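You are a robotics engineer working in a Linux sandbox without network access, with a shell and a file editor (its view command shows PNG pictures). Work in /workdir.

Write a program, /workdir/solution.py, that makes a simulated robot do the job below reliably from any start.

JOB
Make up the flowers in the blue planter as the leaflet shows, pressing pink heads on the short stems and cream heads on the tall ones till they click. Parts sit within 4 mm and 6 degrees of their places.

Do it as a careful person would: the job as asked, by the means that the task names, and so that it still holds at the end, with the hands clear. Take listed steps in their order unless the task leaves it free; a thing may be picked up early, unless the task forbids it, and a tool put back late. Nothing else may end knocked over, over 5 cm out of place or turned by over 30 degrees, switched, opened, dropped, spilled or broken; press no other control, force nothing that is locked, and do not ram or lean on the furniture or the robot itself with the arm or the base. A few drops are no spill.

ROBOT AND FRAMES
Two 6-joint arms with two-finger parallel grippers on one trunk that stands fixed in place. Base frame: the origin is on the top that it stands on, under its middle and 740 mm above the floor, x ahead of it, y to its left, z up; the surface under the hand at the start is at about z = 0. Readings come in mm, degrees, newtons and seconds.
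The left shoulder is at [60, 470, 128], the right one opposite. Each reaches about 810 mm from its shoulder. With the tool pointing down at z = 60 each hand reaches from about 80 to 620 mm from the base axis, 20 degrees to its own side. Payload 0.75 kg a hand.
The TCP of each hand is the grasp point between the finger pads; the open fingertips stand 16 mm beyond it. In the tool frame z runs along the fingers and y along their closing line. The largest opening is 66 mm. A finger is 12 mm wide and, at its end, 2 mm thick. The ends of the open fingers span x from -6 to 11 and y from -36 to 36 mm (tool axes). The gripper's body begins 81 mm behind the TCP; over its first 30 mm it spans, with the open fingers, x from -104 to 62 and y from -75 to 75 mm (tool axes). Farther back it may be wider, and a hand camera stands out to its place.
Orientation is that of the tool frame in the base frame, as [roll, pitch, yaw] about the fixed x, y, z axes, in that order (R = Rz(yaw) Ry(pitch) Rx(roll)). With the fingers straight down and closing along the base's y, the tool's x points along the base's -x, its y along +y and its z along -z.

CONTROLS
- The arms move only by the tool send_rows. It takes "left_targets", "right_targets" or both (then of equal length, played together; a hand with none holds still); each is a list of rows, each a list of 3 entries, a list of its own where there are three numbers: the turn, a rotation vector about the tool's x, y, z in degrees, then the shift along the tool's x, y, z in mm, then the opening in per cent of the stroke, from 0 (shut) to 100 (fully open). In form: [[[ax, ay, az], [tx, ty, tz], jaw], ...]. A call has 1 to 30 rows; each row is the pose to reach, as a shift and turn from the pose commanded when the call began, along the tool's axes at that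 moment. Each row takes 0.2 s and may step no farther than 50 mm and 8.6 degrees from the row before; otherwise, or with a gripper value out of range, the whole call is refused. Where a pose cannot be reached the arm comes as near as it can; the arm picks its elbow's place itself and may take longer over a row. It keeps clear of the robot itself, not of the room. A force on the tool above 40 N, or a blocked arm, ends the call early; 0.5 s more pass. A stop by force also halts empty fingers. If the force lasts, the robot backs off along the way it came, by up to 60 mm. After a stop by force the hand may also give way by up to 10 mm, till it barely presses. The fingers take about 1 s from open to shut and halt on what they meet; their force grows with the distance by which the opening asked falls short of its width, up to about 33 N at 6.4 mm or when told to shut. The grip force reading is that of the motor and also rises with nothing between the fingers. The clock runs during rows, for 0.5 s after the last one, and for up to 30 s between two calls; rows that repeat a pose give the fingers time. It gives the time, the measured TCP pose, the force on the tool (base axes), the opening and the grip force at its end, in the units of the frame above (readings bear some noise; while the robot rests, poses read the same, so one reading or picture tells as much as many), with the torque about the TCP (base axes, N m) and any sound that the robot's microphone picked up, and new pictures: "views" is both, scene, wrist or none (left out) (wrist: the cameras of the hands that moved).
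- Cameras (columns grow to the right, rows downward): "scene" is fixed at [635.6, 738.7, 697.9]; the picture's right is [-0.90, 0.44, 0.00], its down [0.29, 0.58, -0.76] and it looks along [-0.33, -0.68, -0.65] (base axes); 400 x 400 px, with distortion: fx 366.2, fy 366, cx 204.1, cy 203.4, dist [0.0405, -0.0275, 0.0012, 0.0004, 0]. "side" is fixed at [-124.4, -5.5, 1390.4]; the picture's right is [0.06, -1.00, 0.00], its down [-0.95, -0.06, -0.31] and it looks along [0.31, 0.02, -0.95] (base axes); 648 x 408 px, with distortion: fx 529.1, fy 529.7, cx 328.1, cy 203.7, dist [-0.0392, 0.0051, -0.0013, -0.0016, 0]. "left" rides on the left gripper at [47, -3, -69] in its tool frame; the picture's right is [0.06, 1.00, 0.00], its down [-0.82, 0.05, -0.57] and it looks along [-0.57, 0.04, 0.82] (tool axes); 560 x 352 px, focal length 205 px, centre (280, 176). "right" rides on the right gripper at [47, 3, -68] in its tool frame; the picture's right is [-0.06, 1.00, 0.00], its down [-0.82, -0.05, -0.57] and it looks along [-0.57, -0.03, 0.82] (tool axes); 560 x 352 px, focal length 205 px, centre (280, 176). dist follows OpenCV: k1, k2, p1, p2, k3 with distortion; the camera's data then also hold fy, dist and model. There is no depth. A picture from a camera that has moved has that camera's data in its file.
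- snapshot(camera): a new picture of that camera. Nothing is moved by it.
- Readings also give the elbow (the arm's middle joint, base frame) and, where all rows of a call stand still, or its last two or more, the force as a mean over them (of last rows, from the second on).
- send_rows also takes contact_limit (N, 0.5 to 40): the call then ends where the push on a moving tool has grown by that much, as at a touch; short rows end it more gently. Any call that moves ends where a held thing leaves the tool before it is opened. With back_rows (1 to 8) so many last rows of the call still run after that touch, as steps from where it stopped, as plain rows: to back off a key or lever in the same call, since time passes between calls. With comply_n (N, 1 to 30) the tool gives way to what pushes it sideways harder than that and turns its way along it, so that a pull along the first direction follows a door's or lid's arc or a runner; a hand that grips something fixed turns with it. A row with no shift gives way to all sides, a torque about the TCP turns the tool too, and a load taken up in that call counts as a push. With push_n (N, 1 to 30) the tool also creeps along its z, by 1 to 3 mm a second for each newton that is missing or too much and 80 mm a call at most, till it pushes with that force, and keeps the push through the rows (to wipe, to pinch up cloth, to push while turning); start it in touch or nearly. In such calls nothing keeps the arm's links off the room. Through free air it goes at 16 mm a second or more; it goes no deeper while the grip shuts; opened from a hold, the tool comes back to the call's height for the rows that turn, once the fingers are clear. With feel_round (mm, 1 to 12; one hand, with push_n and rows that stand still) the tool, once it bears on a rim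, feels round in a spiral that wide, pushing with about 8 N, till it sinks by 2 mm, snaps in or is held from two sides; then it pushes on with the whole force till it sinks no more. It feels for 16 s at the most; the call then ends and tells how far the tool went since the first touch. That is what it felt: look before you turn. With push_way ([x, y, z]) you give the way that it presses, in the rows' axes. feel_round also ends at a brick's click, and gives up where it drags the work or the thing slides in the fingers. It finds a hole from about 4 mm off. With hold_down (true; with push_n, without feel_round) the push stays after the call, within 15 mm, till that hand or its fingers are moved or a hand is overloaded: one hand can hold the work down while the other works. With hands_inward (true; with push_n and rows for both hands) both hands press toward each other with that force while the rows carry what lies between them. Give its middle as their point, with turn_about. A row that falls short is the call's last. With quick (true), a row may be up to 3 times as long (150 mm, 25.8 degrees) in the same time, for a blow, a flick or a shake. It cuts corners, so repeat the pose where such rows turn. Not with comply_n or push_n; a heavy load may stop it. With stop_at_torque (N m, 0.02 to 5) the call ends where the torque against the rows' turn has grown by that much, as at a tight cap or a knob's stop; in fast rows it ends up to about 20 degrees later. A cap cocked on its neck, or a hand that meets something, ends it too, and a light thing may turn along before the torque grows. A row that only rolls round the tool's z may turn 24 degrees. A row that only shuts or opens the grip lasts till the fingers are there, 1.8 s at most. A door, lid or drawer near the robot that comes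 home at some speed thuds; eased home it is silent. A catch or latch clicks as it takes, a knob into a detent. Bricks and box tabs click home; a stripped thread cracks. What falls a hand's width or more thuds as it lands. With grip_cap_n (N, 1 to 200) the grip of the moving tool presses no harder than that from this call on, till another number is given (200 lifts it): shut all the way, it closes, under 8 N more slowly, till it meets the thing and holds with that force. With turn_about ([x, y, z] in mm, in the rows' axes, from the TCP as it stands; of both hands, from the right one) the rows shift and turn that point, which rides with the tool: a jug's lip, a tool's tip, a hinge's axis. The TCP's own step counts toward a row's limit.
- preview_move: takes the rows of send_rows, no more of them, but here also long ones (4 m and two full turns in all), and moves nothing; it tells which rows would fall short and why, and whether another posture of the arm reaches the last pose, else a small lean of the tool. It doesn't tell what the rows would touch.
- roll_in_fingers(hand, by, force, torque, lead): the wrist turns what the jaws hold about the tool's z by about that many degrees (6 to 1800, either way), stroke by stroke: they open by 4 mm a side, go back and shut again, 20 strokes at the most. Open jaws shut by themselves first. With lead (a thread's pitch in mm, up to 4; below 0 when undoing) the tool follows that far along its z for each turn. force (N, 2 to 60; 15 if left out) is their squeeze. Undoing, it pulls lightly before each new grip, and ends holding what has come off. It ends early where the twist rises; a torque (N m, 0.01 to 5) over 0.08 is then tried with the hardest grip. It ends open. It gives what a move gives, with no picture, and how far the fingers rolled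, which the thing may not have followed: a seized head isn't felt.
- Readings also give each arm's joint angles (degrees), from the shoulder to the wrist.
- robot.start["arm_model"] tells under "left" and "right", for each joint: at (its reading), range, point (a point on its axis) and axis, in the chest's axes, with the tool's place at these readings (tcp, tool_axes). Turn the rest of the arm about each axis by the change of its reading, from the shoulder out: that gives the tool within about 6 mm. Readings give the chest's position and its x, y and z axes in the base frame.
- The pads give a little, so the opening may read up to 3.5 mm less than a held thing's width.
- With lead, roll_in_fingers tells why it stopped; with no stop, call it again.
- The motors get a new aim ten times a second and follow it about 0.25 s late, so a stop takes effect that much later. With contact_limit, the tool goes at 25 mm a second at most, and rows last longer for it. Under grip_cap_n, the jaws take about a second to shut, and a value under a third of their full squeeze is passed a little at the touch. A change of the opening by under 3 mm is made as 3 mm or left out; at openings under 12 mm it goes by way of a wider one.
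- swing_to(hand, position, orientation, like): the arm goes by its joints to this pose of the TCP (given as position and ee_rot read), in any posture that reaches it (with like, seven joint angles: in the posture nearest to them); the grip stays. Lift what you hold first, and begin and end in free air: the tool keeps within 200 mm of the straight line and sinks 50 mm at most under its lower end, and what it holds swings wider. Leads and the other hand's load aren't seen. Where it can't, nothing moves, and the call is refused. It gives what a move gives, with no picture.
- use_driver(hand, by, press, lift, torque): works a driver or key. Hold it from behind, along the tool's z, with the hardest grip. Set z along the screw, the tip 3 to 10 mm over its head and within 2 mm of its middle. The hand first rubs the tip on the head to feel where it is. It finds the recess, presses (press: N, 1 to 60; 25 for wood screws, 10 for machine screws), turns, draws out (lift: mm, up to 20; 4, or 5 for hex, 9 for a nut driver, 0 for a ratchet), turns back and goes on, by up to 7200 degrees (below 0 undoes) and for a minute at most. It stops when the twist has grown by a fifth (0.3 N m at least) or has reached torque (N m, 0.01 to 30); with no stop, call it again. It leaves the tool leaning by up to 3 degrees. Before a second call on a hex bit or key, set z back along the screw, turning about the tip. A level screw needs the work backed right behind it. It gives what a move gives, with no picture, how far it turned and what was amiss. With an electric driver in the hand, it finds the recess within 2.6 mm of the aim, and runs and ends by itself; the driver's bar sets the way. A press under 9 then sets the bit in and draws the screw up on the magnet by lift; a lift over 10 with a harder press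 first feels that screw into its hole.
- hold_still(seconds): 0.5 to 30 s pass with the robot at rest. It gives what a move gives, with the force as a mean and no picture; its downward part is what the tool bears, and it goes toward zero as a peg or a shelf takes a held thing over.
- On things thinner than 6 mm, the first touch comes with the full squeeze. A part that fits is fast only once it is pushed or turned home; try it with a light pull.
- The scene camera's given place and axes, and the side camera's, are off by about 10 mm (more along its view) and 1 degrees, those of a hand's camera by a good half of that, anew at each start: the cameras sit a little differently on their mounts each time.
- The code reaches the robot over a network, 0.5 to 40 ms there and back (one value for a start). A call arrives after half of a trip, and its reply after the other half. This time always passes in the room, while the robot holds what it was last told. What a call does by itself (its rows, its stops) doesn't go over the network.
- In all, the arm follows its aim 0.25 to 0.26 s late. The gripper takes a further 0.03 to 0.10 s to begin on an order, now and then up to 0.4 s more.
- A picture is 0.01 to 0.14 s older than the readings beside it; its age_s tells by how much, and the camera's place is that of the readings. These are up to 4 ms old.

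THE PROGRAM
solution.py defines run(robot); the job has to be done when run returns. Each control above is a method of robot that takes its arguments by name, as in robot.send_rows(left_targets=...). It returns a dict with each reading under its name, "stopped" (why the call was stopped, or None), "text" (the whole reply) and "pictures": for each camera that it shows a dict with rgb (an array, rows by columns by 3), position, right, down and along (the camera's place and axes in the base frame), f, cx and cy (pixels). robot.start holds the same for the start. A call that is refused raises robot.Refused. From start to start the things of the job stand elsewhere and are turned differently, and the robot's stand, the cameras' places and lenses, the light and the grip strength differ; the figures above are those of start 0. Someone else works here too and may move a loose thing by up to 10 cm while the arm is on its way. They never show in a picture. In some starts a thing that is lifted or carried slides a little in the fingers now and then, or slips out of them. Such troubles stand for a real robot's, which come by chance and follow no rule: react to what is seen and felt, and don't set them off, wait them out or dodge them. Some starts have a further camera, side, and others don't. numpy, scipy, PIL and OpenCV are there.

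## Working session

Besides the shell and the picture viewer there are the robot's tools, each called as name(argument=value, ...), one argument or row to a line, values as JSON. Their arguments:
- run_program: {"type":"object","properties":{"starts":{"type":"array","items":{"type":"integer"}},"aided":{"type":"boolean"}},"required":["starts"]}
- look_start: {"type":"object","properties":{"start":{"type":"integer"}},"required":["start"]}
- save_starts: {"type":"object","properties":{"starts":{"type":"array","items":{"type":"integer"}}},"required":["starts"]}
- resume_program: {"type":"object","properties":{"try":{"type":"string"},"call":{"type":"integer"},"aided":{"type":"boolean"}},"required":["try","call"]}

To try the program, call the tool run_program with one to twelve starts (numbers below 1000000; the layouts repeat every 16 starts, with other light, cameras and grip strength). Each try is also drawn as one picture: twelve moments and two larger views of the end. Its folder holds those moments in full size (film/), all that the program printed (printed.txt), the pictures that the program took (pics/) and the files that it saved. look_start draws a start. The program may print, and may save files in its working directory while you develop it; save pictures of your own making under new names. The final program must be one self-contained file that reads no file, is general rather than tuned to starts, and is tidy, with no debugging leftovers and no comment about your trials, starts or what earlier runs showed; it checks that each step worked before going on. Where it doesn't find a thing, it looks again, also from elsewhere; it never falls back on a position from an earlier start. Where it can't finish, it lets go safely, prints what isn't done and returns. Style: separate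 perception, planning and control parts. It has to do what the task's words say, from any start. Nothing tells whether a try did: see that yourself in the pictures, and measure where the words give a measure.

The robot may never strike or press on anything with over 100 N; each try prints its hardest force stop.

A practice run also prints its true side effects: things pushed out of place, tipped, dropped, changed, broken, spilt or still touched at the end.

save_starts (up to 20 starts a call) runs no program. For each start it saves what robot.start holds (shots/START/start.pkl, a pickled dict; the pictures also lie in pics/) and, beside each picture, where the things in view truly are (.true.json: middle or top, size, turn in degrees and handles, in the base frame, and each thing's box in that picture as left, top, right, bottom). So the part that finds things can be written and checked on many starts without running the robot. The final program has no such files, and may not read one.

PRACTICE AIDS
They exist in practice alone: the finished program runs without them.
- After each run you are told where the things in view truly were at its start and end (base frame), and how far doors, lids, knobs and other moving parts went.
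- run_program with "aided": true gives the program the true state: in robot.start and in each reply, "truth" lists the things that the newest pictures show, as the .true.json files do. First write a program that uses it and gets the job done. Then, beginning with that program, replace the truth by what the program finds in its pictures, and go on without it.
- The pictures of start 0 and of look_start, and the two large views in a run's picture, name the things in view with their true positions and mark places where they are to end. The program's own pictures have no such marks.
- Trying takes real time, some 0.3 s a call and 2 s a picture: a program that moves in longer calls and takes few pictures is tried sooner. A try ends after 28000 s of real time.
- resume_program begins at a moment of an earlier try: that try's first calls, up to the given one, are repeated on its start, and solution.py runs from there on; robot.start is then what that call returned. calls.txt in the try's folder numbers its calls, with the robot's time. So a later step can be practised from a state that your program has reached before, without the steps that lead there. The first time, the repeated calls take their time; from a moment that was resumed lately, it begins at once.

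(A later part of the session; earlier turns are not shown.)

```bash
cd /workdir/src; cat d_fit.py e_find.py
```

```text
from c_calib import *
# ======================================================================================
# Perception: colours, and fitting a part's outline to pictures
# ======================================================================================


def ramp(value, low, high):
    return np.clip((value - low) / (high - low), 0, 1)


def sample(image, pixels):
    """The image's values at a table of pixels; zero outside it."""
    return cv2.remap(image, pixels.astype(np.float32), None, cv2.INTER_LINEAR)


def clear_mask(view):
    """One where the camera sees past its own fingers, else zero."""
    if 'clear' not in view.cache:
        mask = np.ones((view.height, view.width), np.uint8)
        for side in (-1, 1):
            cuts = [[[x, side * (view.openings[view.hand] / 2 + y), z] for x in (low, high) for y in (inner, outer)]
                    for z, low, high, inner, outer in np.vstack([[16.5, -3, 9, 0, 2], FINGER])]
            pixels = view.project(carry(view.tool, cuts))[0].astype(np.int32)
            for pair in zip(pixels, pixels[1:]):
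                cv2.fillConvexPoly(mask, cv2.convexHull(np.vstack(pair)), 0)
        view.cache['clear'] = cv2.erode(mask, np.ones((3, 3), np.uint8), borderValue=0).astype(np.float32)
    return view.cache['clear']


def measure_table_colour(views):
    """The median colour of the work area, which is mostly bare table, in one camera's pictures."""
    spots = np.stack(np.meshgrid(np.arange(0, 520, 13), np.arange(-520, 520, 13), 0), -1)[:, :, 0]
    seen = []
    for view in views:
        pixels = view.project(spots)[0]
        seen.append(sample(view.rgb, pixels)[sample(clear_mask(view), pixels) == 1])
    return np.maximum(np.median(np.vstack(seen), 0), 1)


def tints(view):
    """Brightness, greenness and coolness of each pixel, all relative to the table."""
    if 'tints' not in view.cache:
        smooth = cv2.GaussianBlur(view.rgb.astype(np.float32), (0, 0), 0.6)
        red, green, blue = cv2.split(np.log(smooth / view.model.table_colour.astype(np.float32) + 0.06))
        view.cache['tints'] = green, 1.45 * green - red - 0.45 * blue, blue - 0.55 * green - 0.45 * red
    return view.cache['tints']


def standing_out(light):
    """How much brighter or darker each pixel is than its wider surroundings."""
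    small = np.clip(128 + 64 * light[::4, ::4], 0, 255).astype(np.uint8)
    return light - (cv2.resize(cv2.medianBlur(small, 25), light.shape[::-1]) - np.float32(128)) / 64


COLOURS = {
    'green': lambda light, green, cool: np.clip(green / 0.4, -0.1, 1.3),
    'stalk': lambda light, green, cool: ramp(green, 0.08, 0.2) * ramp(green - 0.8 * cool, 0.14, 0.28),
    'leaf': lambda light, green, cool: ramp(green, 0.07, 0.14) * ramp(0.8 * cool - green, -0.4, -0.22),
    'yellow': lambda light, green, cool: ramp(green, 0.08, 0.2) * np.minimum(np.exp(light), 1.3),
    'pink': lambda light, green, cool: ramp(-green, 0.08, 0.4),
    'cream': lambda light, green, cool: ramp(np.abs(standing_out(light) + 0.05), 0.12, 0.3) * ramp(green, -0.3, -0.15),
    'pale': lambda light, green, cool: ramp(-np.abs(green), -0.25, -0.12) * ramp(light, -1.3, -0.9),
    'blue': lambda light, green, cool: ramp(cool, 0.2, 0.4) * ramp(light, -1.6, -1.2),
    'oak': lambda light, green, cool: ramp(-cool, 0.04, 0.16) * ramp(-np.abs(green), -0.2, -0.1),
    'dark': lambda light, green, cool: ramp(cv2.dilate(light, np.ones((9, 9))) - light, 0.15, 1.0),
}


def colour_map(view, colour):
    if colour not in view.cache:
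        view.cache[colour] = COLOURS[colour](*tints(view))
    return view.cache[colour]


def outline(view, frame, shape, above=-np.inf, screens=(), spacing=2.0):
    """For each coloured piece: points of its visible outline, their pixels and outward normals."""
    hulls = []
    for piece in shape:
        corners = carry(frame, piece.corners)
        pixels, depth = view.project(corners)
        facing = unit(view.eye - corners.mean(0)) @ frame[:3, 2]
        if piece.colour is None and depth.min() <= 15 < depth.max():
            return
        if depth.min() > 15 and (facing > 0.35 or not piece.mark):
            order = cv2.convexHull(pixels.astype(np.float32), returnPoints=False)[:, 0]
            sides = pixels[np.roll(order, -1)] - pixels[order]
            hulls.append((piece, corners[order], pixels[order], depth[order], sides,
                          unit(sides)[:, ::-1] * [1, -1], norm(corners.mean(0) - view.eye)))
    for piece, corners, pixels, depth, sides, normals, distance in hulls:
        if piece.colour is None:
            continue
        reached = np.r_[0, np.cumsum(norm(sides))]
        at = np.linspace(0, reached[-1], int(np.clip(reached[-1] / spacing, 8, 1500)), endpoint=False) + 1e-3
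        k = np.searchsorted(reached[1:-1], at)
        share = ((at - reached[k]) / norm(sides)[k])[:, None]
        spots, after = pixels[k] + share * sides[k], (k + 1) % len(pixels)
        share = share / (share + (1 - share) * (depth[after] / depth[k])[:, None])
        points = corners[k] + share * (corners[after] - corners[k])
        shown = (sample(clear_mask(view), spots[None])[0] == 1) & (points[:, 2] > above)
        shown &= np.cumsum(shown) % (1 + shown.sum() // 200) == 0
        for other, _, its_pixels, _, _, its_normals, its_distance in hulls:
            hides = other.colour in (piece.colour, None) or its_distance < distance or other.colour == 'green'
            if hides and other is not piece and not other.mark and not piece.mark:
                shown &= ((spots[:, None] - its_pixels) * its_normals).sum(2).max(1) > 1
        if screens and shown.any():
            shown[shown] = in_sight(view.eye, points[shown], screens)
        if shown.any():
            yield piece, points[shown], spots[shown], normals[k][shown]


def find_edges(view, colour, pixels, normals, reach):
    """How far along each normal the colour ends, and how clearly (0 to 1)."""
    steps = np.arange(-np.ceil(reach) - 2, np.ceil(reach) + 2.1, 0.5)
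    line = pixels[:, None] + steps[:, None] * normals[:, None]
    amount, clear = sample(colour_map(view, colour), line), sample(clear_mask(view), line)
    rgb = sample(view.rgb, line).astype(float)
    drop = amount[:, :-6] - amount[:, 6:]
    if colour == 'pale':
        drop = amount[:, :-6] * norm(np.log((rgb[:, :-6] + 20) / (rgb[:, 6:] + 20))) / 0.4
    drop = np.clip(drop, 0, 1) * (clear[:, :-6] * clear[:, 6:] == 1)
    change, steps = norm(rgb[:, 4:-2] - rgb[:, 2:-4]), steps[3:-3]
    best = (drop * np.sqrt(change) / (1 + (steps / reach) ** 2)).argmax(1)
    near = (np.abs(steps - steps[best, None]) < 1.1) * (change ** 3 + 1e-6)
    return near @ steps / near.sum(1), ramp(drop[np.arange(len(best)), best], 0.15, 0.5)


class Fit:
    """A part's frame, fitted so that its outline lies on the edges in the pictures.

    spread tells how far it may shift (mm) and turn (degrees) about the pivot, along the given axes.
    With a carrier (a pose) the frame and the axes are given relative to that.
    Only what lies above the given level, and behind none of the screens (solids), counts.
    """

    SWELL = 0.6  # By so many pixels, blur may push the whole outline out or in.

    def __init__(self, shape, frame, views, spread, pivot=(0, 0, 0), axes=np.eye(3), carrier=np.eye(4),
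                 above=-np.inf, screens=()):
        self.shape, self.views, self.carrier, self.screens = shape, views, carrier, screens
        self.first, self.axes, self.pivot, self.above = frame, axes, carry(frame, pivot), above
        self.spread = np.array(spread, float) * [1, 1, 1, DEG, DEG, DEG]
        self.frame, self.moved = frame, np.zeros(6)
        self.agreement, self.doubt = 0.0, np.diag(self.spread ** 2)
        self.hits, self.heights, self.endwise = np.zeros((3, 0))

    def run(self, reach=6.0):
        """Edges are first sought within reach (mm), then ever nearer."""
        while True:
            self.step(reach)
            if reach < 0.8:
                return self
            reach *= 0.55

    def step(self, reach):
        frame, axes, found = self.carrier @ self.frame, self.carrier[:3, :3] @ self.axes, []
        pivot = carry(self.carrier, self.pivot + self.axes @ self.moved[:3])
        for view in self.views:
            for piece, points, pixels, normals in outline(view, frame, self.shape, self.above, self.screens):
                depth = view.project(points)[1]
                span = np.clip(reach * view.focal / depth.mean(), 1.5, 30)
                miss, clearness = find_edges(view, piece.colour, pixels, normals, span)
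                away = -(normals * (pixels - view.centre)).sum(1)
                slope = np.c_[view.focal * normals, away] / depth[:, None] @ view.camera[:3, :3].T
                found.append((np.c_[slope @ axes, np.cross(points - pivot, slope) @ axes] * self.spread, miss,
                              clearness / (1 + (1.6 * miss / span) ** 2) ** 2 / (0.7 * span) ** 2,
                              clearness * (np.abs(miss) < 1.5), carry(inverse(frame), points)[:, 2],
                              (unit(slope) @ frame[:3, 2]) ** 2))
        if not found:
            self.agreement, (self.hits, self.heights, self.endwise) = 0.0, np.zeros((3, 0))
            return
        rows, misses, weights, self.hits, self.heights, self.endwise = map(np.concatenate, zip(*found))
        rows = np.c_[rows, np.full(len(rows), self.SWELL)]
        doubt = np.linalg.inv(rows.T @ (rows * weights[:, None]) + np.eye(7))[:6]
        self.moved += self.spread * (doubt @ (rows.T @ (weights * misses) - np.r_[self.moved / self.spread, 0]))
        spin = turn(self.axes @ self.moved[3:])
        self.frame = pose(self.pivot + self.axes @ self.moved[:3] - spin @ self.pivot, spin) @ self.first
        self.agreement = self.hits.mean()
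        self.doubt = doubt[:, :6] * np.outer(self.spread, self.spread)

    def end_seen(self, height):
        """How well (0 to 1) the pictures bear out that the part ends at this height."""
        weight = self.endwise * (np.abs(self.heights - height) < 2.5)
        return weight @ self.hits / (weight.sum() + 0.1)

    def doubt_at(self, point):
        """The covariance of a point of the part, along the axes that its frame is given in."""
        lever = carry(self.frame, point) - self.pivot - self.axes @ self.moved[:3]
        slope = np.c_[self.axes, np.cross(self.axes.T, lever).T]
        return slope @ self.doubt @ slope.T
from d_fit import *
# ======================================================================================
# Perception: finding the parts
# ======================================================================================

LEAST_AGREEMENT = 0.35


def open_mask(view):
    """One where neither the fingers nor an arm are in the camera's way, else zero."""
    mask = clear_mask(view).astype(np.uint8)
    for hand, model in view.models.items():
        centres, radii = model.balls(view.joints[hand], view.openings[hand])
        first = HAND_BALLS if hand == view.hand else 0
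        for pixel, depth, radius in zip(*view.project(centres[first:]), radii[first:]):
            if depth > radius and np.abs(pixel).max() < 2000:
                size = 1.1 * radius * view.focal / depth * np.sqrt(norm(view.local_rays(pixel)))
                cv2.circle(mask, pixel.astype(int), int(size + 2), 0, -1)
    return mask


class Evidence:
    """Tells for points in space by how many pictures a colour is borne out there, less those that deny it."""

    NEUTRAL, SCALE = 70, 200.0

    def __init__(self, views):
        self.views, self.maps = views, {}
        for view in views:
            mask = open_mask(view)
            for colour in ('stalk', 'leaf', 'pink', 'cream', 'oak', 'blue'):
                amount = (self.SCALE * COLOURS[colour](*tints(view))).astype(np.uint8)
                self.maps.setdefault(colour, []).append(np.where(mask, amount, np.uint8(self.NEUTRAL)))
            view.cache.pop('tints')

    def support(self, colour, points, slack=0, shown=None):
        """slack widens the colour by so many pixels; shown(eye) tells which points a camera can see."""
        flat = np.zeros(((points.size // 1500 + 1) * 500, 3), np.float32)
        flat[:points.size // 3] = points.reshape(-1, 3)
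        total = np.zeros(points.shape[:-1], np.float32)
        for view, image in zip(self.views, self.maps[colour]):
            if slack:
                image = cv2.dilate(image, np.ones((2 * slack + 1, 2 * slack + 1), np.uint8))
            x, y, depth = cv2.split(cv2.transform(flat.reshape(-1, 500, 3), inverse(view.camera)[:3]))
            scale = np.float32(view.focal) / np.maximum(depth, np.float32(1e-3))
            amount = cv2.remap(image, x * scale + np.float32(view.centre[0]), y * scale + np.float32(view.centre[1]),
                               cv2.INTER_LINEAR, borderValue=self.NEUTRAL)
            vote = (amount - np.float32(self.NEUTRAL)) * np.minimum(scale * 2.3, 1) ** 2 * (depth > 40)
            total += vote.ravel()[:total.size].reshape(total.shape) * (1 if shown is None else shown(view.eye))
        return total / self.SCALE

    def peaks(self, colour, low, high, least):
        """Points of a 3 mm lattice with at least this support."""
        coarse = lattice(low, high, 9.0).reshape(-1, 3)
        coarse = coarse[self.support(colour, coarse, 4) > least]
        fine = (coarse[:, None] + lattice([-3] * 3, [3] * 3, 3.0).reshape(-1, 3)).reshape(-1, 3)
        return fine[self.support(colour, fine) > least]

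    def explain(self, thing):
        """Makes the pixels that a known thing covers count neither for nor against anything else."""
        for k, view in enumerate(self.views):
            for piece in SHAPES[thing.kind]:
                pixels, depth = view.project(carry(thing.frame, piece.corners))
                if depth.min() > 20:
                    hull = cv2.convexHull(pixels.astype(np.float32)).round().astype(np.int32)
                    for images in self.maps.values():
                        cv2.fillConvexPoly(images[k], hull, self.NEUTRAL)
                        cv2.polylines(images[k], [hull], True, self.NEUTRAL, 4)


def fit_thing(thing, views, reach, slack=1.0, screens=()):
    """Fits a loose thing to the views that see it best; slack scales how far it may be off."""
    def closeness(view):
        pixel, depth = view.project(thing.middle)
        return (depth > 30) * sample(clear_mask(view), pixel[None, None])[0, 0] / norm(view.eye - thing.middle)

    spread = {'planter': [4, 4, 1, 0.2, 0.2, 2], 'block': [4, 4, 2, 1, 1, 2]}.get(thing.kind, [3, 3, 3, 4, 4, 0.1])
    above = -np.inf
    if thing.kind == 'planter':
        above = thing.at(35)[2]
    elif 'stem' in thing.kind and thing.axis[2] > 0.95:
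        above = thing.at(55)[2]
    best = sorted(views, key=closeness, reverse=True)[:10]
    return Fit(SHAPES[thing.kind], thing.frame, best, slack * np.array(spread),
               (0, 0, LENGTH[thing.kind] / 2), thing.frame[:3, :3], above=above, screens=screens).run(reach)


def best_fit(kind, frames, views, reach, slack):
    fit = max((fit_thing(Thing(kind, frame), views, reach, slack) for frame in frames), key=lambda f: f.agreement)
    return Thing(kind, fit.frame).settled(), fit.agreement


def find_box(evidence, kind, low, high, foot=0.0):
    """The planter or the block, as the patch of its colour and size; None if there is none."""
    colour, size, level = ('blue', PLANTER_SIZE, 36) if kind == 'planter' else ('oak', BLOCK_SIZE, 46)
    spots = lattice([*low[:2], foot + level], [*high[:2], foot + level], 4.0)[:, :, 0]
    support = np.clip(evidence.support(colour, spots), -2, 2)
    found = []
    for angle in np.arange(0, 180, 4) * DEG:
        local = np.abs(lattice([-160, -160, 0], [160, 160, 0], 4.0)[:, :, 0] @ axis_turn(2, angle))
        outside = (local - size / 2)[..., :2].max(2)
        kernel = (outside < 0) - 0.6 * ((outside > 8) & (outside < 24))
        score = cv2.filter2D(support, -1, kernel / (outside < 0).sum(), borderType=cv2.BORDER_CONSTANT)
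        found.append((score.max(), angle, spots.reshape(-1, 3)[score.argmax()] - level * UP))
    score, angle, centre = max(found, key=lambda entry: entry[0])
    if score < 0.7:
        return None
    frames = [pose(centre + shift * heading(angle), axis_turn(2, angle + flip))
              for shift in (0, -14, 14, -28, 28) for flip in (0, np.pi)[:1 + (kind == 'block')]]
    thing, agreement = best_fit(kind, frames, evidence.views, 10, 1.5)
    return thing if agreement > 0.25 else None


def trace_line(evidence, point):
    """The green line through a point: a point on it, its direction, and its two ends from there."""
    ways = sphere_directions(700)
    way = ways[evidence.support('stalk', point + ways[:, None] * np.arange(-6, 43, 4)[:, None]).sum(1).argmax()]
    along = np.arange(-201, 202, 3.0)
    for _ in range(3):
        across = lattice([-4, -4, 0], [4, 4, 0], 2.0).reshape(-1, 3) @ turn_between(UP, way).T
        spots = point + along[:, None, None] * way + across
        support = evidence.support('stalk', spots)
        summed = np.cumsum(support.max(1) - 0.3 * support[len(along) // 2].max())
        first, last = summed[:len(along) // 2].argmin() + 1, len(along) // 2 + summed[len(along) // 2:].argmax()
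        spots, weight = spots[first:last + 1].reshape(-1, 3), np.maximum(support[first:last + 1].ravel(), 1e-3) ** 2
        ends = point + along[[first, last], None] * way
        if along[last] - along[first] < 30:
            break
        middle = np.average(spots, 0, weight)
        way = np.linalg.eigh(np.cov(spots.T, aweights=weight))[1][:, 2]
        point = middle + (point - middle) @ way * way
    return point, way, np.sort((ends - point) @ way)


def name_rod(evidence, point, way, ends):
    """What a green line is: a sprig, a stem or (None) neither."""
    if ends[1] - ends[0] < 40:
        return None, 0
    along = np.arange(-250, 251, 2.0)
    ring = 9 * heading(np.arange(6) * np.pi / 3) @ turn_between(UP, way).T
    line = point + along[:, None] * way
    stalk, leaves = evidence.support('stalk', line), np.median(evidence.support('leaf', line[:, None] + ring), 1)
    sprigs = []
    for sign in (1, -1):
        for foot in along[np.abs(along - ends[int(sign < 0)]) < 40]:
            height = sign * (along - foot)
            leafy = leaves[(height > 80) & (height < 110)].mean()
            bare = stalk[(height > 0) & (height < BARE_STALK)].mean() - 0.3 * stalk[np.abs(height + 7) < 7].mean()
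            sprigs.append((leafy + bare, leafy, upright_frame(point + foot * way, sign * way)))
    _, leafy, frame = max(sprigs, key=lambda entry: entry[0])
    if leafy > 0.3:
        return best_fit('sprig', [frame], evidence.views, 3, 1)
    bottom, top = sorted(point + ends[:, None] * way, key=lambda end: end[2])
    way, length = unit(top - bottom), ends[1] - ends[0]
    between = (LENGTH['short stem'] + LENGTH['tall stem']) / 2
    if way[2] > 0.95 and top[2] > 120:
        kind = 'short stem' if top[2] - 7 < between else 'tall stem'
        return best_fit(kind, [upright_frame(top - LENGTH[kind] * way, way)], evidence.views, 4, 1)
    if length > 100:
        kind = 'short stem' if length < between else 'tall stem'
        frames = [upright_frame((top + bottom - sign * LENGTH[kind] * way) / 2, sign * way) for sign in (1, -1)]
        return best_fit(kind, frames, evidence.views, 4, 1)
    return None, 0


def name_head(evidence, point, heights):
    """The head that has the point on its axis at one of these heights; None if there is no bowl."""
    axes = np.vstack([UP, -UP, sphere_directions(150)])
    axes, feet = np.vstack([axes] * len(heights)), np.vstack([point - height * axes for height in heights])
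    possible = (feet + 25 * axes)[:, 2] > 10
    if not possible.any():
        return None, 0
    axes, feet = axes[possible], feet[possible]
    centres = feet + 25 * axes
    green = (evidence.support('stalk', feet + 37 * axes, 1, lambda eye: (unit(eye - centres) * axes).sum(1) > 0.45)
             + evidence.support('stalk', feet + 5 * axes, 0, lambda eye: (unit(eye - centres) * axes).sum(1) < 0.35))
    rings = np.array([15 * heading(np.arange(8) * np.pi / 4) @ turn_between(UP, axis).T for axis in axes])
    pink, cream = (evidence.support(colour, centres[:, None] + rings).mean(1) for colour in ('pink', 'cream'))
    kind, bowl = ('pink head', pink) if pink.max() > 0.5 * max(cream.max(), 1) else ('cream head', cream)
    score, frames = np.where(bowl > 0, green + bowl, -np.inf), []
    while len(frames) < 4 and score.max() > 0:
        best = score.argmax()
        frames.append(upright_frame(feet[best], axes[best]))
        score[(axes @ axes[best] > 0.9) & (norm(feet - feet[best]) < 20)] = -np.inf
    return best_fit(kind, frames, evidence.views, 4, 1.5) if frames else (None, 0)


def find_small_parts(evidence, low, high, allowed):
    """Sprigs, stems and heads in a box of space, the clearest first; allowed(points) rules places out."""
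    things = []
    for colour, size, heights in (('stalk', 8, (36, 7)), ('pink', 25, (25,))):
        spots = evidence.peaks(colour, low, high, 0.9)
        spots = spots[allowed(spots) & ((colour == 'stalk') | (spots[:, 2] < 90))]
        for _ in range(40):
            support = evidence.support(colour, spots)
            spots, support = spots[support > 0.9], support[support > 0.9]
            if not len(spots):
                break
            spot, thing, agreement = spots[support.argmax()], None, 0
            if colour == 'stalk':
                thing, agreement = name_rod(evidence, *trace_line(evidence, spot))
            if agreement < LEAST_AGREEMENT and spot[2] < 110:
                near = norm(spots - spot) < size
                thing, agreement = name_head(evidence, np.average(spots[near], 0, support[near] ** 4), heights)
            if agreement >= LEAST_AGREEMENT and not any(thing.same_as(other) for other in things):
                things.append(thing)
                evidence.explain(thing)
            spots = spots[norm(spots - spot) > 1.7 * size]
    return things


def between_pads(kind, frame):
    """A part's frame in the tool's, squared up and centred as shut fingers make it."""
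    grip = carry(inverse(frame), GRIP_POINT) * UP
    if kind == 'block':
        square = turn_between(frame[:3, 1], EY * np.sign(frame[1, 1]))
    else:
        square = turn_between(frame[:3, 2], frame[:3, 2] * [1, 0, 1])
    return pose(carry(frame, grip) * [1, 0, 1], square @ frame[:3, :3]) @ pose(-grip)


# How a held part may have slipped, the likeliest first: how unlikely that is, its swivel between the fingers
# (degrees), and its slides along itself and toward the fingertips (mm).
SLIPS = sorted((abs(angle) / 300 + abs(slide) / 120 + out / 100, angle, slide, out) for angle, slide, out in
               itertools.product((0, -9, 9, -20, 20, -34, 34, -50, 50), (0, -5, 5, -11, 11, -19, 19), (0, 7)))


def find_held(held, hand, view, screens, by_foot):
    """Fits a held part, in its hand's tool frame, to the other hand's picture; None if that doesn't show it well.

    by_foot asks that the part's lower end be seen as well.
    """
    tool = view.models[hand].tool(view.joints[hand])
    need = by_foot * {'block': 0, 'head': 0.3}.get(family(held.kind), 0.65)
    best, best_score = None, 0.45
    for doubt, angle, slide, out in SLIPS:
        frame = (pose(GRIP_POINT + out * UP, axis_turn(1, angle * DEG)) @ pose(-GRIP_POINT)
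                 @ held.frame @ pose(slide * UP))
        fit = Fit(RAISED_SHAPES[held.kind], frame, [view], [3, 3, 3, 1.5, 4, 1],
                  carry(inverse(frame), GRIP_POINT) * UP, carrier=tool, screens=screens).run(5)
        score = fit.agreement * (1 - need * (1 - fit.end_seen(0))) * min(len(fit.hits) / 20, 1) - doubt
        if score > best_score:
            best, best_score = fit, score
        if best_score > max(0.65 - 2 * doubt, 0.5):
            break
    return best


def find_base(base, seat, view, screens):
    """Fits the part that another is to go into or onto, near the seat; None if the picture doesn't show it there."""
    if 'stem' not in base.kind:
        fit = Fit(SHAPES[base.kind], base.frame, [view], [3, 3, 3, 0.4, 0.4, 1], seat, screens=screens,
                  above=base.at(LENGTH[base.kind] - 9)[2]).run(6)
        return fit if fit.agreement > 0.5 else None
    for rise in (0, -4, 4):
        fit = Fit(SHAPES[base.kind], shifted(base.frame, rise * UP), [view], [3, 3, 3, 1, 1, 0.1], seat,
                  above=carry(base.frame, seat)[2] - 40, screens=screens).run(6)
        if fit.agreement > 0.5 and fit.end_seen(seat[2]) > 0.3:
            return fit
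    return None


def shows_part(view, part, screens):
    """Whether a picture shows a part where it is believed to be; None if it shows too little of that place."""
    fit = Fit(RAISED_SHAPES[part.kind], part.frame, [view], [2.5, 2.5, 2.5, 1, 1, 1], screens=screens).run(5)
    log('shows', part.kind, round(fit.agreement, 2), len(fit.hits), fit.moved[:3])  # dev
    show('fitted', (view, fit.frame, fit))  # dev
    return None if len(fit.hits) < 8 else bool(fit.agreement > 0.4)


class Gauge:
    """Where a held part's foot has to go, in its arm's own terms.

    Each picture shows both the foot and its seat, so that the errors of the camera's place cancel out;
    what the pictures tell across their lines of sight is put together.
    """

    def __init__(self, held, base, seat):
        self.part, self.base, self.seat = Thing(held.kind, held.frame), Thing(base.kind, base.frame), seat
        self.foot, self.goal, self.last = held.at(0), carry(base.frame, seat), None
        self.doubt = (3 + 0.025 * norm(self.foot)) ** 2 * np.eye(3)

    @property
    def spread(self):
        """How far the goal may be off sideways."""
        return np.sqrt(np.linalg.eigvalsh(self.doubt[:2, :2])[1])

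    def add(self, eye, part, base):
        """Takes in the fits of the part and of its base to one picture."""
        tool = part.carrier
        foot, axes = carry(tool, self.foot), tool[:3, :3]
        if self.last is not None:
            self.doubt += (0.1 + 0.015 * norm(foot - self.last)) ** 2 * np.eye(3)
        across = upright_frame(foot, foot - eye)[:3, :2].T
        news = across @ (foot - (tool @ part.frame)[:3, 3] + carry(base.frame, self.seat) - self.goal)
        noise = axes @ part.doubt_at(np.zeros(3)) @ axes.T + base.doubt_at(self.seat) + 0.02 * np.eye(3)
        if news @ np.linalg.solve(across @ (self.doubt + noise) @ across.T, news) > 20:
            log('   surprise', news)  # dev
            self.doubt += 9 * np.eye(3)
        gain = self.doubt @ across.T @ np.linalg.inv(across @ (self.doubt + noise) @ across.T)
        self.goal, self.doubt, self.last = self.goal + gain @ news, self.doubt - gain @ across @ self.doubt, foot
        self.part.frame, self.base.frame = part.frame, base.frame
        log('   goal', self.goal, 'change', gain @ news, 'sd', self.spread, 'tilt', (tool @ part.frame)[:2, 2] / DEG)  # dev

    def depth(self, tool):
        """How far below its seat the foot is."""
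        return self.goal[2] - carry(tool, self.foot)[2]

    def over_seat(self, tool, height):
        """The tool pose that holds the part upright so high over its seat; a block also lines up with its base."""
        axes = (tool @ self.part.frame)[:3, :3]
        change = turn_between(axes[:, 2], UP)
        if self.part.kind == 'block':
            change = axis_turn(2, wrap(bearing(self.base.frame[:3, 0]) - bearing(change @ axes[:, 0]), np.pi)) @ change
        return pose(self.goal + height * UP, change @ tool[:3, :3]) @ pose(-self.foot)
```

```bash
cd /workdir/src; cat f_room.py; cat ../dev/devlog.py ../dev/sm.sh ../dev/build.py; cat /tmp/t29a.txt /tmp/t29b.txt
```

```text
from e_find import *
# ======================================================================================
# Perception: what else is in the room
# ======================================================================================

WORK_LOW, WORK_HIGH = np.array([-60.0, -600, 0]), np.array([800.0, 830, 200])
CELL = 5.0
PLAN = lattice([-300, -950, 0], [950, 950, 0], CELL)[:, :, 0]
CLUTTER_HEIGHT, SAFE_HEIGHT = 35.0, 270.0


class Footprint:
    """All that lies over some cells of the plan, up to a height."""

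    def __init__(self, cells, height):
        outside, inside = ndimage.distance_transform_edt(~cells), ndimage.distance_transform_edt(cells)
        self.apart = CELL * (outside - inside + cells - 0.5)
        self.low, self.high = np.full(3, -np.inf), np.array([np.inf, np.inf, height])

    def distance(self, points):
        cell = np.clip((points[:, :2] - PLAN[0, 0, :2]) / CELL + 0.5, 0, np.array(self.apart.shape) - 1).astype(int)
        out = np.c_[self.apart[cell[:, 0], cell[:, 1]], points[:, 2] - self.high[2]]
        return norm(np.maximum(out, 0)) + np.minimum(out.max(-1), 0)


def cells_round(points, margin):
    """The cells of the plan within a margin of the points' convex hull."""
    mask = np.ones(PLAN.shape[:2], np.uint8)
    corners = np.round((points[:, :2] - PLAN[0, 0, :2]) / CELL).astype(np.int32)
    cv2.fillConvexPoly(mask, cv2.convexHull(np.ascontiguousarray(corners[:, ::-1])), 0)
    return cv2.distanceTransform(mask, cv2.DIST_L2, 5) * CELL <= margin


def bare_table(views):
    """The cells of the plan that look like the table in most pictures."""
    seen = []
    for view in views:
        pixels = view.project(PLAN)[0]
        tint = sample(cv2.GaussianBlur(np.dstack(tints(view)), (0, 0), 1), pixels) / np.float32([0.2, 0.045, 0.09])
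        seen.append(np.where(sample(open_mask(view), pixels)[..., None] > 0, tint, np.inf).astype(np.float16))
        view.cache.pop('tints')
    seen = np.sort(seen, 0)
    count = np.isfinite(seen).sum(0, keepdims=True)
    usual = np.nan_to_num(np.take_along_axis(seen, count // 2 * (count > 1), 0)[0].astype(float), posinf=99)
    x, y = (PLAN[..., 0] - 300) / 500, PLAN[..., 1] / 850
    terms = np.stack([x ** i * y ** j for i in range(4) for j in range(4 - i)], -1)
    core = np.hypot(x, y) < 0.6
    bare = core & (norm(usual) < 1.3)
    for _ in range(6):
        shading = terms @ np.linalg.lstsq(terms[bare], usual[bare], rcond=None)[0]
        labels = ndimage.label(ndimage.binary_opening(norm(usual - shading) < 1, np.ones((3, 3))))[0]
        bare = np.isin(labels, labels[core & (labels > 0)])
    return bare


def feature_cloud(views):
    """Points in space for all features that two pictures agree on."""
    points = []
    for a, b in itertools.combinations(views, 2):
        pairs = match(a, b)
        rays = np.stack([a.rays(features(a)[0][pairs[:, 0]]), b.rays(features(b)[0][pairs[:, 1]])], 1)
        eyes = np.broadcast_to([a.eye, b.eye], rays.shape)
        met = meet(eyes, rays)
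        sharp = (rays[:, 0] * rays[:, 1]).sum(1) < np.cos(8 * DEG)
        points.append(met[sharp & (norm(unit(met[:, None] - eyes) - rays).max(1) < 0.003)])
    return np.vstack(points)


def largest_cluster(points, gap):
    near = cKDTree(points).query_pairs(gap, output_type='ndarray')
    labels = connected_components(coo_matrix((np.ones(len(near)), near.T), (len(points),) * 2))[1]
    return labels == np.bincount(labels).argmax()


def find_sheets(cloud):
    """Solids for the printed sheets that stand on the table, each folded like a tent."""
    points = np.unique(np.round(cloud[(cloud[:, 2] > 60) & (cloud[:, 2] < 400)] / 5), axis=0) * 5
    chance, sheets = np.random.default_rng(0), []
    while len(points) > 40:
        first = chance.integers(len(points), size=400)
        near = cKDTree(points).query(points[first], 40)[1]
        a, b, c = points[first], points[near[:, 25]], points[near[:, 39]]
        normals = unit(np.cross(b - a, c - a))
        on_plane = (np.abs(normals @ points.T - (normals * a).sum(1)[:, None]) < 6) & (norm(normals) > 0.5)[:, None]
        members = np.flatnonzero(on_plane[on_plane.sum(1).argmax()])
        for _ in range(3):
            members = members[largest_cluster(points[members], 50)]
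            middle = points[members].mean(0)
            normal = np.linalg.svd(points[members] - middle, full_matrices=False)[2][-1]
            face, members = points[members], np.flatnonzero(np.abs((points - middle) @ normal) < 6)
        if len(face) < 40:
            break
        level = unit(np.cross(UP, normal))
        axes = np.c_[level, np.cross(normal, level), normal]
        local = (face - middle) @ axes
        low, high = local.min(0) * [1, 1, 0.5] - [20, 100, 0], local.max(0) * [1, 1, 0.5] + [20, 20, 0]
        front = pose(middle + axes @ (low + high) / 2, axes)
        ridge = pose(middle + high[1] * axes[:, 1] + (low + high)[0] / 2 * level)
        back = ridge @ pose(rotation=axis_turn(2, np.pi)) @ inverse(ridge) @ front
        sheets += [Solid(frame, (high - low) / 2) for frame in (front, back)]
        points = points[clearance(sheets, points, 30) > 25]
    return sheets


def find_rack(stems, was):
    """The frame of the rack in which upright stems stand, as near as may be to where it was; None if unclear."""
    feet = np.array([stem.at(25) * [1, 1, 0] for stem in stems])
    best, best_score = None, min(len(stems), 6) - 0.5 if was is not None else 5.5
    for a, b in itertools.combinations(range(len(stems)), 2):
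        for hole_a, hole_b in itertools.product(RACK_HOLES[stems[a].kind], RACK_HOLES[stems[b].kind]):
            axes = axis_turn(2, bearing(feet[b] - feet[a]) - bearing(hole_b - hole_a))
            frame = pose((feet[a] + feet[b] - axes @ (hole_a + hole_b)) / 2, axes)
            misses = np.array([norm(carry(frame, RACK_HOLES[stem.kind]) - foot).min()
                               for stem, foot in zip(stems, feet)])
            score = (misses < 6).sum() - np.minimum(misses, 6).mean() / 100
            if was is not None:
                score -= np.dot(pose_gap(frame, was), [1e-3, 0.1])
            if score > best_score:
                best, best_score = frame, score
    return best


class Room:
    """The parts, and everything else that the arms have to keep clear of."""

    TRUNK = [Solid(pose([0, 0, 700]), [0, 0, 700], 35), Solid(pose([0, 0, 50]), [0, 0, 50], 48)] + [
        Solid(pose(shoulder(hand) * [1, 1, 0]), [78, 78, 8], 14) for hand in SIDE]

    def __init__(self, views):
        self.things, self.rack, self.clutter, self.unknown = [], None, None, None
        self.sheets = find_sheets(feature_cloud(views))
        self.covered = ndimage.binary_opening(~bare_table(views), np.ones((7, 7)))

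    def may_hold_part(self, points):
        return (clearance(self.sheets, points, 20) > 12) & (norm(points[:, :2]) > 50)

    def mark_out(self):
        """Tells the parts from the clutter, and the work area round them from the unknown beyond it."""
        racked = [thing for thing in self.things if 'stem' in thing.kind and thing.axis[2] > 0.9 and not thing.fitted]
        rack = find_rack(racked, self.rack)
        if rack is not None:
            self.rack = rack
            self.covered &= ~cells_round(carry(rack, RACK_SIZE * lattice([-0.5] * 3, [0.5] * 3, 1).reshape(-1, 3)), 20)
        for thing in self.things:
            if thing not in racked:
                self.covered &= ~cells_round(thing.corners, 15)
        self.covered = ndimage.binary_opening(self.covered, np.ones((6, 6)))
        if racked and rack is None:
            self.covered |= cells_round(np.array([thing.at(0) for thing in racked]), 28)
        corners = np.vstack([thing.corners for thing in self.things] + [[shoulder(hand) for hand in SIDE]])
        known = cells_round(corners, 190) & (PLAN[..., 0] < max(corners[:, 0].max() + 35, 620)) | (PLAN[..., 0] < 300)
        self.clutter, self.unknown = Footprint(self.covered, CLUTTER_HEIGHT), Footprint(~known, SAFE_HEIGHT)

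    def solids(self, skip=()):
        """Everything but the table and the clutter."""
        rack = [] if self.rack is None else [Solid(shifted(self.rack, RACK_SIZE * UP / 2), RACK_SIZE / 2)]
        return (self.TRUNK + self.sheets + rack + [self.unknown]
                + [solid for thing in self.things if thing not in skip for solid in thing.solids()])

    def of_kind(self, kind):
        return [thing for thing in self.things if thing.kind == kind]

    def arrangement(self):
        """The planter and all that has been fitted into it."""
        return [thing for thing in self.things if thing.fitted or thing.kind == 'planter']

    def move_arrangement(self, thing, frame):
        """Moves the whole arrangement so that one of its parts gets this frame."""
        change = frame @ inverse(thing.frame)
        for member in self.arrangement():
            member.frame = change @ member.frame

    def take_in(self, views, low, high, in_hand=()):
        """Finds anew the loose parts whose middles lie in a box of space; in_hand names the kinds that are held."""
        def inside(thing):
            return np.all((thing.middle[:2] > low[:2]) & (thing.middle[:2] < high[:2]))

        evidence = Evidence(views)
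        seated = any(block.fitted for block in self.of_kind('block'))
        for kind in ('block',) if seated else ('planter', 'block'):
            known = self.of_kind(kind)
            if kind in in_hand or known and not inside(known[0]):
                continue
            found = find_box(evidence, kind, low - 150, high + 150, PLANTER_FLOOR * seated)
            if found and known and known[0] in self.arrangement():
                self.move_arrangement(known[0], laid_level(found.frame, known[0].frame))
            elif found or kind == 'block' and not seated:
                self.things = [thing for thing in self.things if thing not in known] + [found] * bool(found)
        self.things = [thing for thing in self.things
                       if thing.fitted or thing.kind in ('planter', 'block') or not inside(thing)]
        for thing in self.things:
            if thing.kind not in ('planter', 'block'):
                evidence.explain(thing)
        for found in find_small_parts(evidence, low, high, self.may_hold_part):
            if not any(found.same_as(thing) for thing in self.things):
                self.things.append(found)


def laid_level(frame, like):
    """The frame, level and at the height of another, and turned half round if that is more like it."""
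    angle = bearing(like[:3, 0]) + wrap(bearing(frame[:3, 0]) - bearing(like[:3, 0]), np.pi)
    return pose([*frame[:2, 3], like[2, 3]], axis_turn(2, angle))
"""development logging: out.txt, overlay pictures, checkpoints"""
import pickle,time,os,sys
import numpy as np
S=dict(f=None,calls=0,clock=0,n=0,stop=None,show=True,robot=None)
class Stop(BaseException): pass
def fmt(a):
    if isinstance(a,np.ndarray): return np.array2string(a,precision=1 if np.abs(a).max(initial=0)>1.01 else 2,suppress_small=True,max_line_width=200,separator=' ')
    if isinstance(a,(float,np.floating)): return f'{a:.2f}'.rstrip('0').rstrip('.')
    if isinstance(a,(list,tuple)): return '['+' '.join(map(fmt,a))+']'
    return str(a)
def log(*a,job=None):
    if S['f'] is None: return
    print(S['calls'],*map(fmt,a),*([f"t={S['clock']:.0f} cpu={time.process_time():.0f}"] if job else []),file=S['f'],flush=True)
    if job:
        r=job.rig.link.robot; job.rig.link.robot=None; rep=job.rig.link.reply; job.rig.link.reply={k:v for k,v in rep.items() if k!='pictures'}
        pickle.dump(job,open(f"job{S['calls']}.pkl",'wb')); job.rig.link.robot=r; job.rig.link.reply=rep
        if S['stop'] and S['stop'](a): raise Stop()
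def show(tag,*items):
    if S['f'] is None or not S['show']: return
    import cv2
    from d_fit import outline,find_edges,carry
    from mont import mont
    ims=[]
    for v,frame,fit in items:
        o=list(outline(v,frame,fit.shape,fit.above,fit.screens))
        c=np.vstack([px for _,_,px,_ in o]) if o else np.array([[0,0],[559,351]])
        m=(c.min(0)+c.max(0))/2; r=max(np.ptp(c,axis=0).max()/2+12,35)
        lo=np.clip(m-r,0,[550,342]).astype(int); hi=np.clip(m+r,lo+8,[560,352]).astype(int); zoom=330/max(hi-lo)
        im=cv2.resize(np.clip(v.rgb[lo[1]:hi[1],lo[0]:hi[0]]*(170/v.model.table_colour),0,255).astype(np.uint8),None,fx=zoom,fy=zoom,interpolation=cv2.INTER_CUBIC)
        for piece,P,px,n in o:
            mm,w=find_edges(v,piece.colour,px,n,1.5)
            for p,ww in zip(px,w): cv2.circle(im,tuple(((p-lo+.5)*zoom).astype(int)),1,(255,255,0) if ww>.5 else (255,0,0),-1)
        im=cv2.copyMakeBorder(im,0,max(0,330-im.shape[0]),0,max(0,330-im.shape[1]),0)[:330,:330].copy()
        cv2.putText(im,f"{S['calls']} {tag} {v.hand[0]} {fit.agreement:.2f}",(3,14),0,.5,(0,255,255)); ims.append(im)
    S['n']+=1
    cv2.imwrite(f"s_{S['calls']:04d}_{S['n']:03d}_{tag}.jpg",np.hstack(ims)[...,::-1])
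SKIP=('stops so far','stopped in','left_','right_','chest','text','truth','pictures','clock','arm_model')
class Rec:
    def __init__(s,robot,calls=0):
        s.r=robot; s.start=robot.start; s.Refused=robot.Refused; S['f']=open('out.txt','w'); S['calls']=calls; s.g=open('log.pkl','wb'); s.keep('start',{},robot.start)
    def keep(s,name,k,r):
        import cv2
        d=dict(r); d['pictures']={h:dict(p,rgb=cv2.imencode('.png',p['rgb'])[1]) for h,p in (r.get('pictures') or {}).items() if h in('left','right')}
        pickle.dump((S['calls'],name,k,d),s.g); s.g.flush()
    def __getattr__(s,name):
        def f(**k):
            r=getattr(s.r,name)(**k); S['calls']+=1; S['clock']=r.get('clock',S['clock']); s.keep(name,k,r)
            ex={k:v for k,v in r.items() if not k.startswith(SKIP) and 'allow' not in k and v}
            if ex: log('   !',name,ex)
            return r
        return f
def final(job):
    from a_geom import inverse,carry,pose,axis_turn,DEG,norm
    from b_parts import HOLES
    r=job.rig.link.robot.snapshot(camera='scene'); T=r.get('truth')
    if not T: return
    T=T['things'] if isinstance(T,dict) else T
    pl=[a for a in T if 'planter' in a['name']]
    if not pl: return
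    F=inverse(pose(pl[0]['centre'],axis_turn(2,pl[0]['yaw']*DEG))); H=np.vstack([HOLES,-HOLES]); bad=[]
    for a in T:
        n=a['name']; p=carry(F,np.array(a['centre'],float))
        if 'planter' in n: continue
        z={'block':11,'sprig':47,'short':53,'tall':76.5,'pink':130,'cream':177}[next(k for k in('block','sprig','short','tall','pink','cream',' ') if k in n)] if any(k in n for k in('block','sprig','short','tall','pink','cream')) else None
        if z is None: continue
        e=norm(p[:2]) if 'block' in n else norm(H[:,:2]-p[:2]).min()
        bad.append(f"{n.split()[0] if 'flower' in n else n.split()[-1]}:{e:.0f},{p[2]-z:.0f},{a['tilt']:.0f}"+'!!'*bool(e>3.5 or abs(p[2]-z)>2 or a['tilt']>5))
    log('TRUTH',' '.join(bad))
def main(robot,resume=None,stop=None,patch=None):
    import k_job,traceback
    S['stop']=stop
    if resume:
        job=pickle.load(open(f'/workdir/runs/{resume[0]}/job{resume[1]}.pkl','rb')); job.rig.link.robot=Rec(robot,resume[1]); job.rig.link.reply={**job.rig.link.reply,**robot.start}
    else: job=k_job.Job(Rec(robot))
    if patch: patch(job)
    try: job.run(); log('END',job=job); final(job)
    except Stop: pass
    except Exception: log('CRASH',traceback.format_exc()); raise
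#!/bin/bash
# summary of runs: sm.sh 028
for d in /workdir/runs/$1_start*; do echo "== $(basename $d) $(tail -1 $d/calls.txt 2>/dev/null)"; grep -E "SETBACK|CRASH|Error|missed|feeling|TRUTH|END|handover$|handover |relay|! .*(stopped|reach)" $d/out.txt | grep -v "^[0-9]* handover [0-9]\|PICK" | cut -c1-${2:-170}; done
"""build.py [dev|final]: writes solution.py (dev stub or the self-contained program)"""
import sys,glob,re
mode=sys.argv[1] if len(sys.argv)>1 else 'final'
if mode=='dev':
    extra=sys.argv[2] if len(sys.argv)>2 else ''
    open('/workdir/solution.py','w').write("import os,sys; os.environ['OMP_NUM_THREADS']='1'; sys.path[:0]=['/workdir/src','/workdir/dev']\nimport devlog\ndef run(robot): devlog.main(robot"+(', '+extra if extra else '')+")\n")
else:
    parts=[]
    for f in sorted(glob.glob('/workdir/src/[a-z]_*.py')):
        L=[l for l in open(f).read().split('\n') if not re.match(r'from [a-z]_\w+ import \*',l) and not l.endswith('# dev')]
        parts.append('\n'.join(L).strip('\n'))
    head=open('/workdir/src/header.txt').read()
    out=head+'\n\n\n'.join(parts)+'\n'
    open('/workdir/final.py','w').write(out)
    if mode=='final': open('/workdir/solution.py','w').write(out)
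    print(len(out.split('\n')),'lines; longest',max(map(len,out.split('\n'))))
```

```bash
sleep 200; cat /tmp/t29a.txt /tmp/t29b.txt; free -m
```

```text
0 bl:l2 sp:r1 sp:l3 sp:r6 sp:r9(7) sh:r1 sh:r1 sh:r0 pi:l0 pi:l0 pi:l1 ta:r1 ta:r1 ta:r1 ta:r1 cr:l0 cr:l0 cr:l1 cr:l1 t 15
1 bl:l2 sp:l2 sp:r2 sp:rH5 sp:r40(38) sh:r1 sh:r1 sh:r1 pi:l0 pi:l0 pi:l1 ta:l2 ta:r1 ta:r1 ta:r1 cr:l0 cr:l1 cr:l1 cr:l1 t 11
2 bl:l2 sp:r2 sp:r2 sp:r4 sp:r7 sh:r1 sh:r1 sh:r0 pi:l0 pi:l1 pi:l1 ta:r1 ta:r1 ta:r1 ta:r0 cr:l0 cr:l0 cr:l1 cr:r3 t 10
3 away:12 bl:l3 sp:r0 sp:l2 sp:r3 sp:rH7 sh:r0 sh:r1 sh:r1 pi:l1 pi:l1 pi:l2 ta:r0 ta:r0 ta:r1 ta:r1 cr:l1 cr:l1 cr:l1 cr:rH6 t 19
4 bl:l1 sp:l1 sp:l2 sp:r4 sp:rH21(14) sh:l1 sh:l1 sh:l1 pi:l0 pi:l1 pi:l1 ta:l1 ta:l1 ta:l1 ta:r2 cr:l0 cr:l0 cr:l0 cr:l1 t 14
5 bl:l1 sp:l1 sp:r3 sp:r4 sp:rH5 sh:l1 sh:l1 sh:r2 pi:l0 pi:l1 pi:l1 ta:l1 ta:l2 ta:r2 ta:r2 cr:l0 cr:l0 cr:l1 cr:l1 t 14
6 bl:l1 sp:r1 sp:l5 sp:rH7 sp:rH9 sh:r0 sh:r1 sh:r1 pi:l1 pi:l1 pi:l1 ta:r0 ta:r1 ta:r1 ta:l1 cr:l1 cr:l0 cr:l1 cr:l4 t 13
7 bl:l2 sp:l1 sp:r1 sp:r1 sp:r5 sh:r1 sh:r1 sh:r1 pi:l0 pi:l0 pi:l1 ta:l2 ta:r1 ta:r1 ta:r1 cr:l0 cr:l1 cr:l1 cr:l2 t 12
8 bl:l2 sp:l1 sp:r2 sp:r3 sp:r3 sh:r1 sh:r1 sh:r0 pi:l0 pi:l1 pi:l1 ta:r1 ta:r1 ta:r1 ta:r0 cr:l0 cr:l1 cr:l1 cr:r1 t 11
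9 bl:l2 sp:l1 sp:r1 sp:r2 sp:r2 sh:l1 sh:r1 sh:r1 pi:l0 pi:l1 pi:l1 ta:l1 ta:r2 ta:r1 ta:r1 cr:l0 cr:l0 cr:l1 cr:l1 t 8
10 bl:l3 sp:r1 sp:r2 sp:r3 sp:r7 sh:r0 sh:r0 sh:r1 pi:l1 pi:l0 pi:l1 ta:r0 ta:r0 ta:r1 ta:r1 cr:l1 cr:l1 cr:l1 cr:l1 t 10
11 bl:r3 sp:l1 sp:r2 sp:l3 sp:r6 sh:r1 sh:r1 sh:r0 pi:l0 pi:l1 pi:l1 ta:r1 ta:r1 ta:r1 ta:r0 cr:l0 cr:l1 cr:l1 cr:l2 t 10
12 away:7 bl:r2 sp:l1 sp:r1 sp:r1 sp:r3 sh:r0 sh:r0 sh:r0 pi:l0 pi:r1 pi:l11(8) ta:r1 ta:r0 ta:r0 ta:r0 cr:l0 cr:l1 cr:l1 cr:lH9 t 20
13 bl:l1 sp:l1 sp:r1 sp:r2 sp:rH6 sh:r1 sh:r1 sh:r1 pi:l0 pi:l0 pi:l0 ta:r2 ta:r1 ta:r1 ta:r1 cr:l0 cr:l0 cr:l1 cr:l1 t 15
14 bl:l2 sp:l2 sp:r2 sp:r6 sp:rH11 sh:l1 sh:r1 sh:r1 pi:l0 pi:l0 pi:l1 ta:l1 ta:r1 ta:r1 ta:r1 cr:l0 cr:l0 cr:l1 cr:lH9 t 14
15 bl:r3 sp:r1 sp:rH8 sp:rH9 sp:rH10 sh:r0 sh:r0 sh:r1 pi:r2 pi:l1 pi:l1 ta:r0 ta:r0 ta:r0 ta:r1 cr:l5 cr:l3 cr:l1 cr:l11 t 15
               total        used        free      shared  buff/cache   available
Mem:            3984         319        3579          13         314        3665
Swap:              0           0           0
```

```bash
cd /workdir; python dev/build.py check; python dev/build.py dev; cat solution.py
```

```text
2644 lines; longest 120
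import os,sys; os.environ['OMP_NUM_THREADS']='1'; sys.path[:0]=['/workdir/src','/workdir/dev']
import devlog
def run(robot): devlog.main(robot)
```

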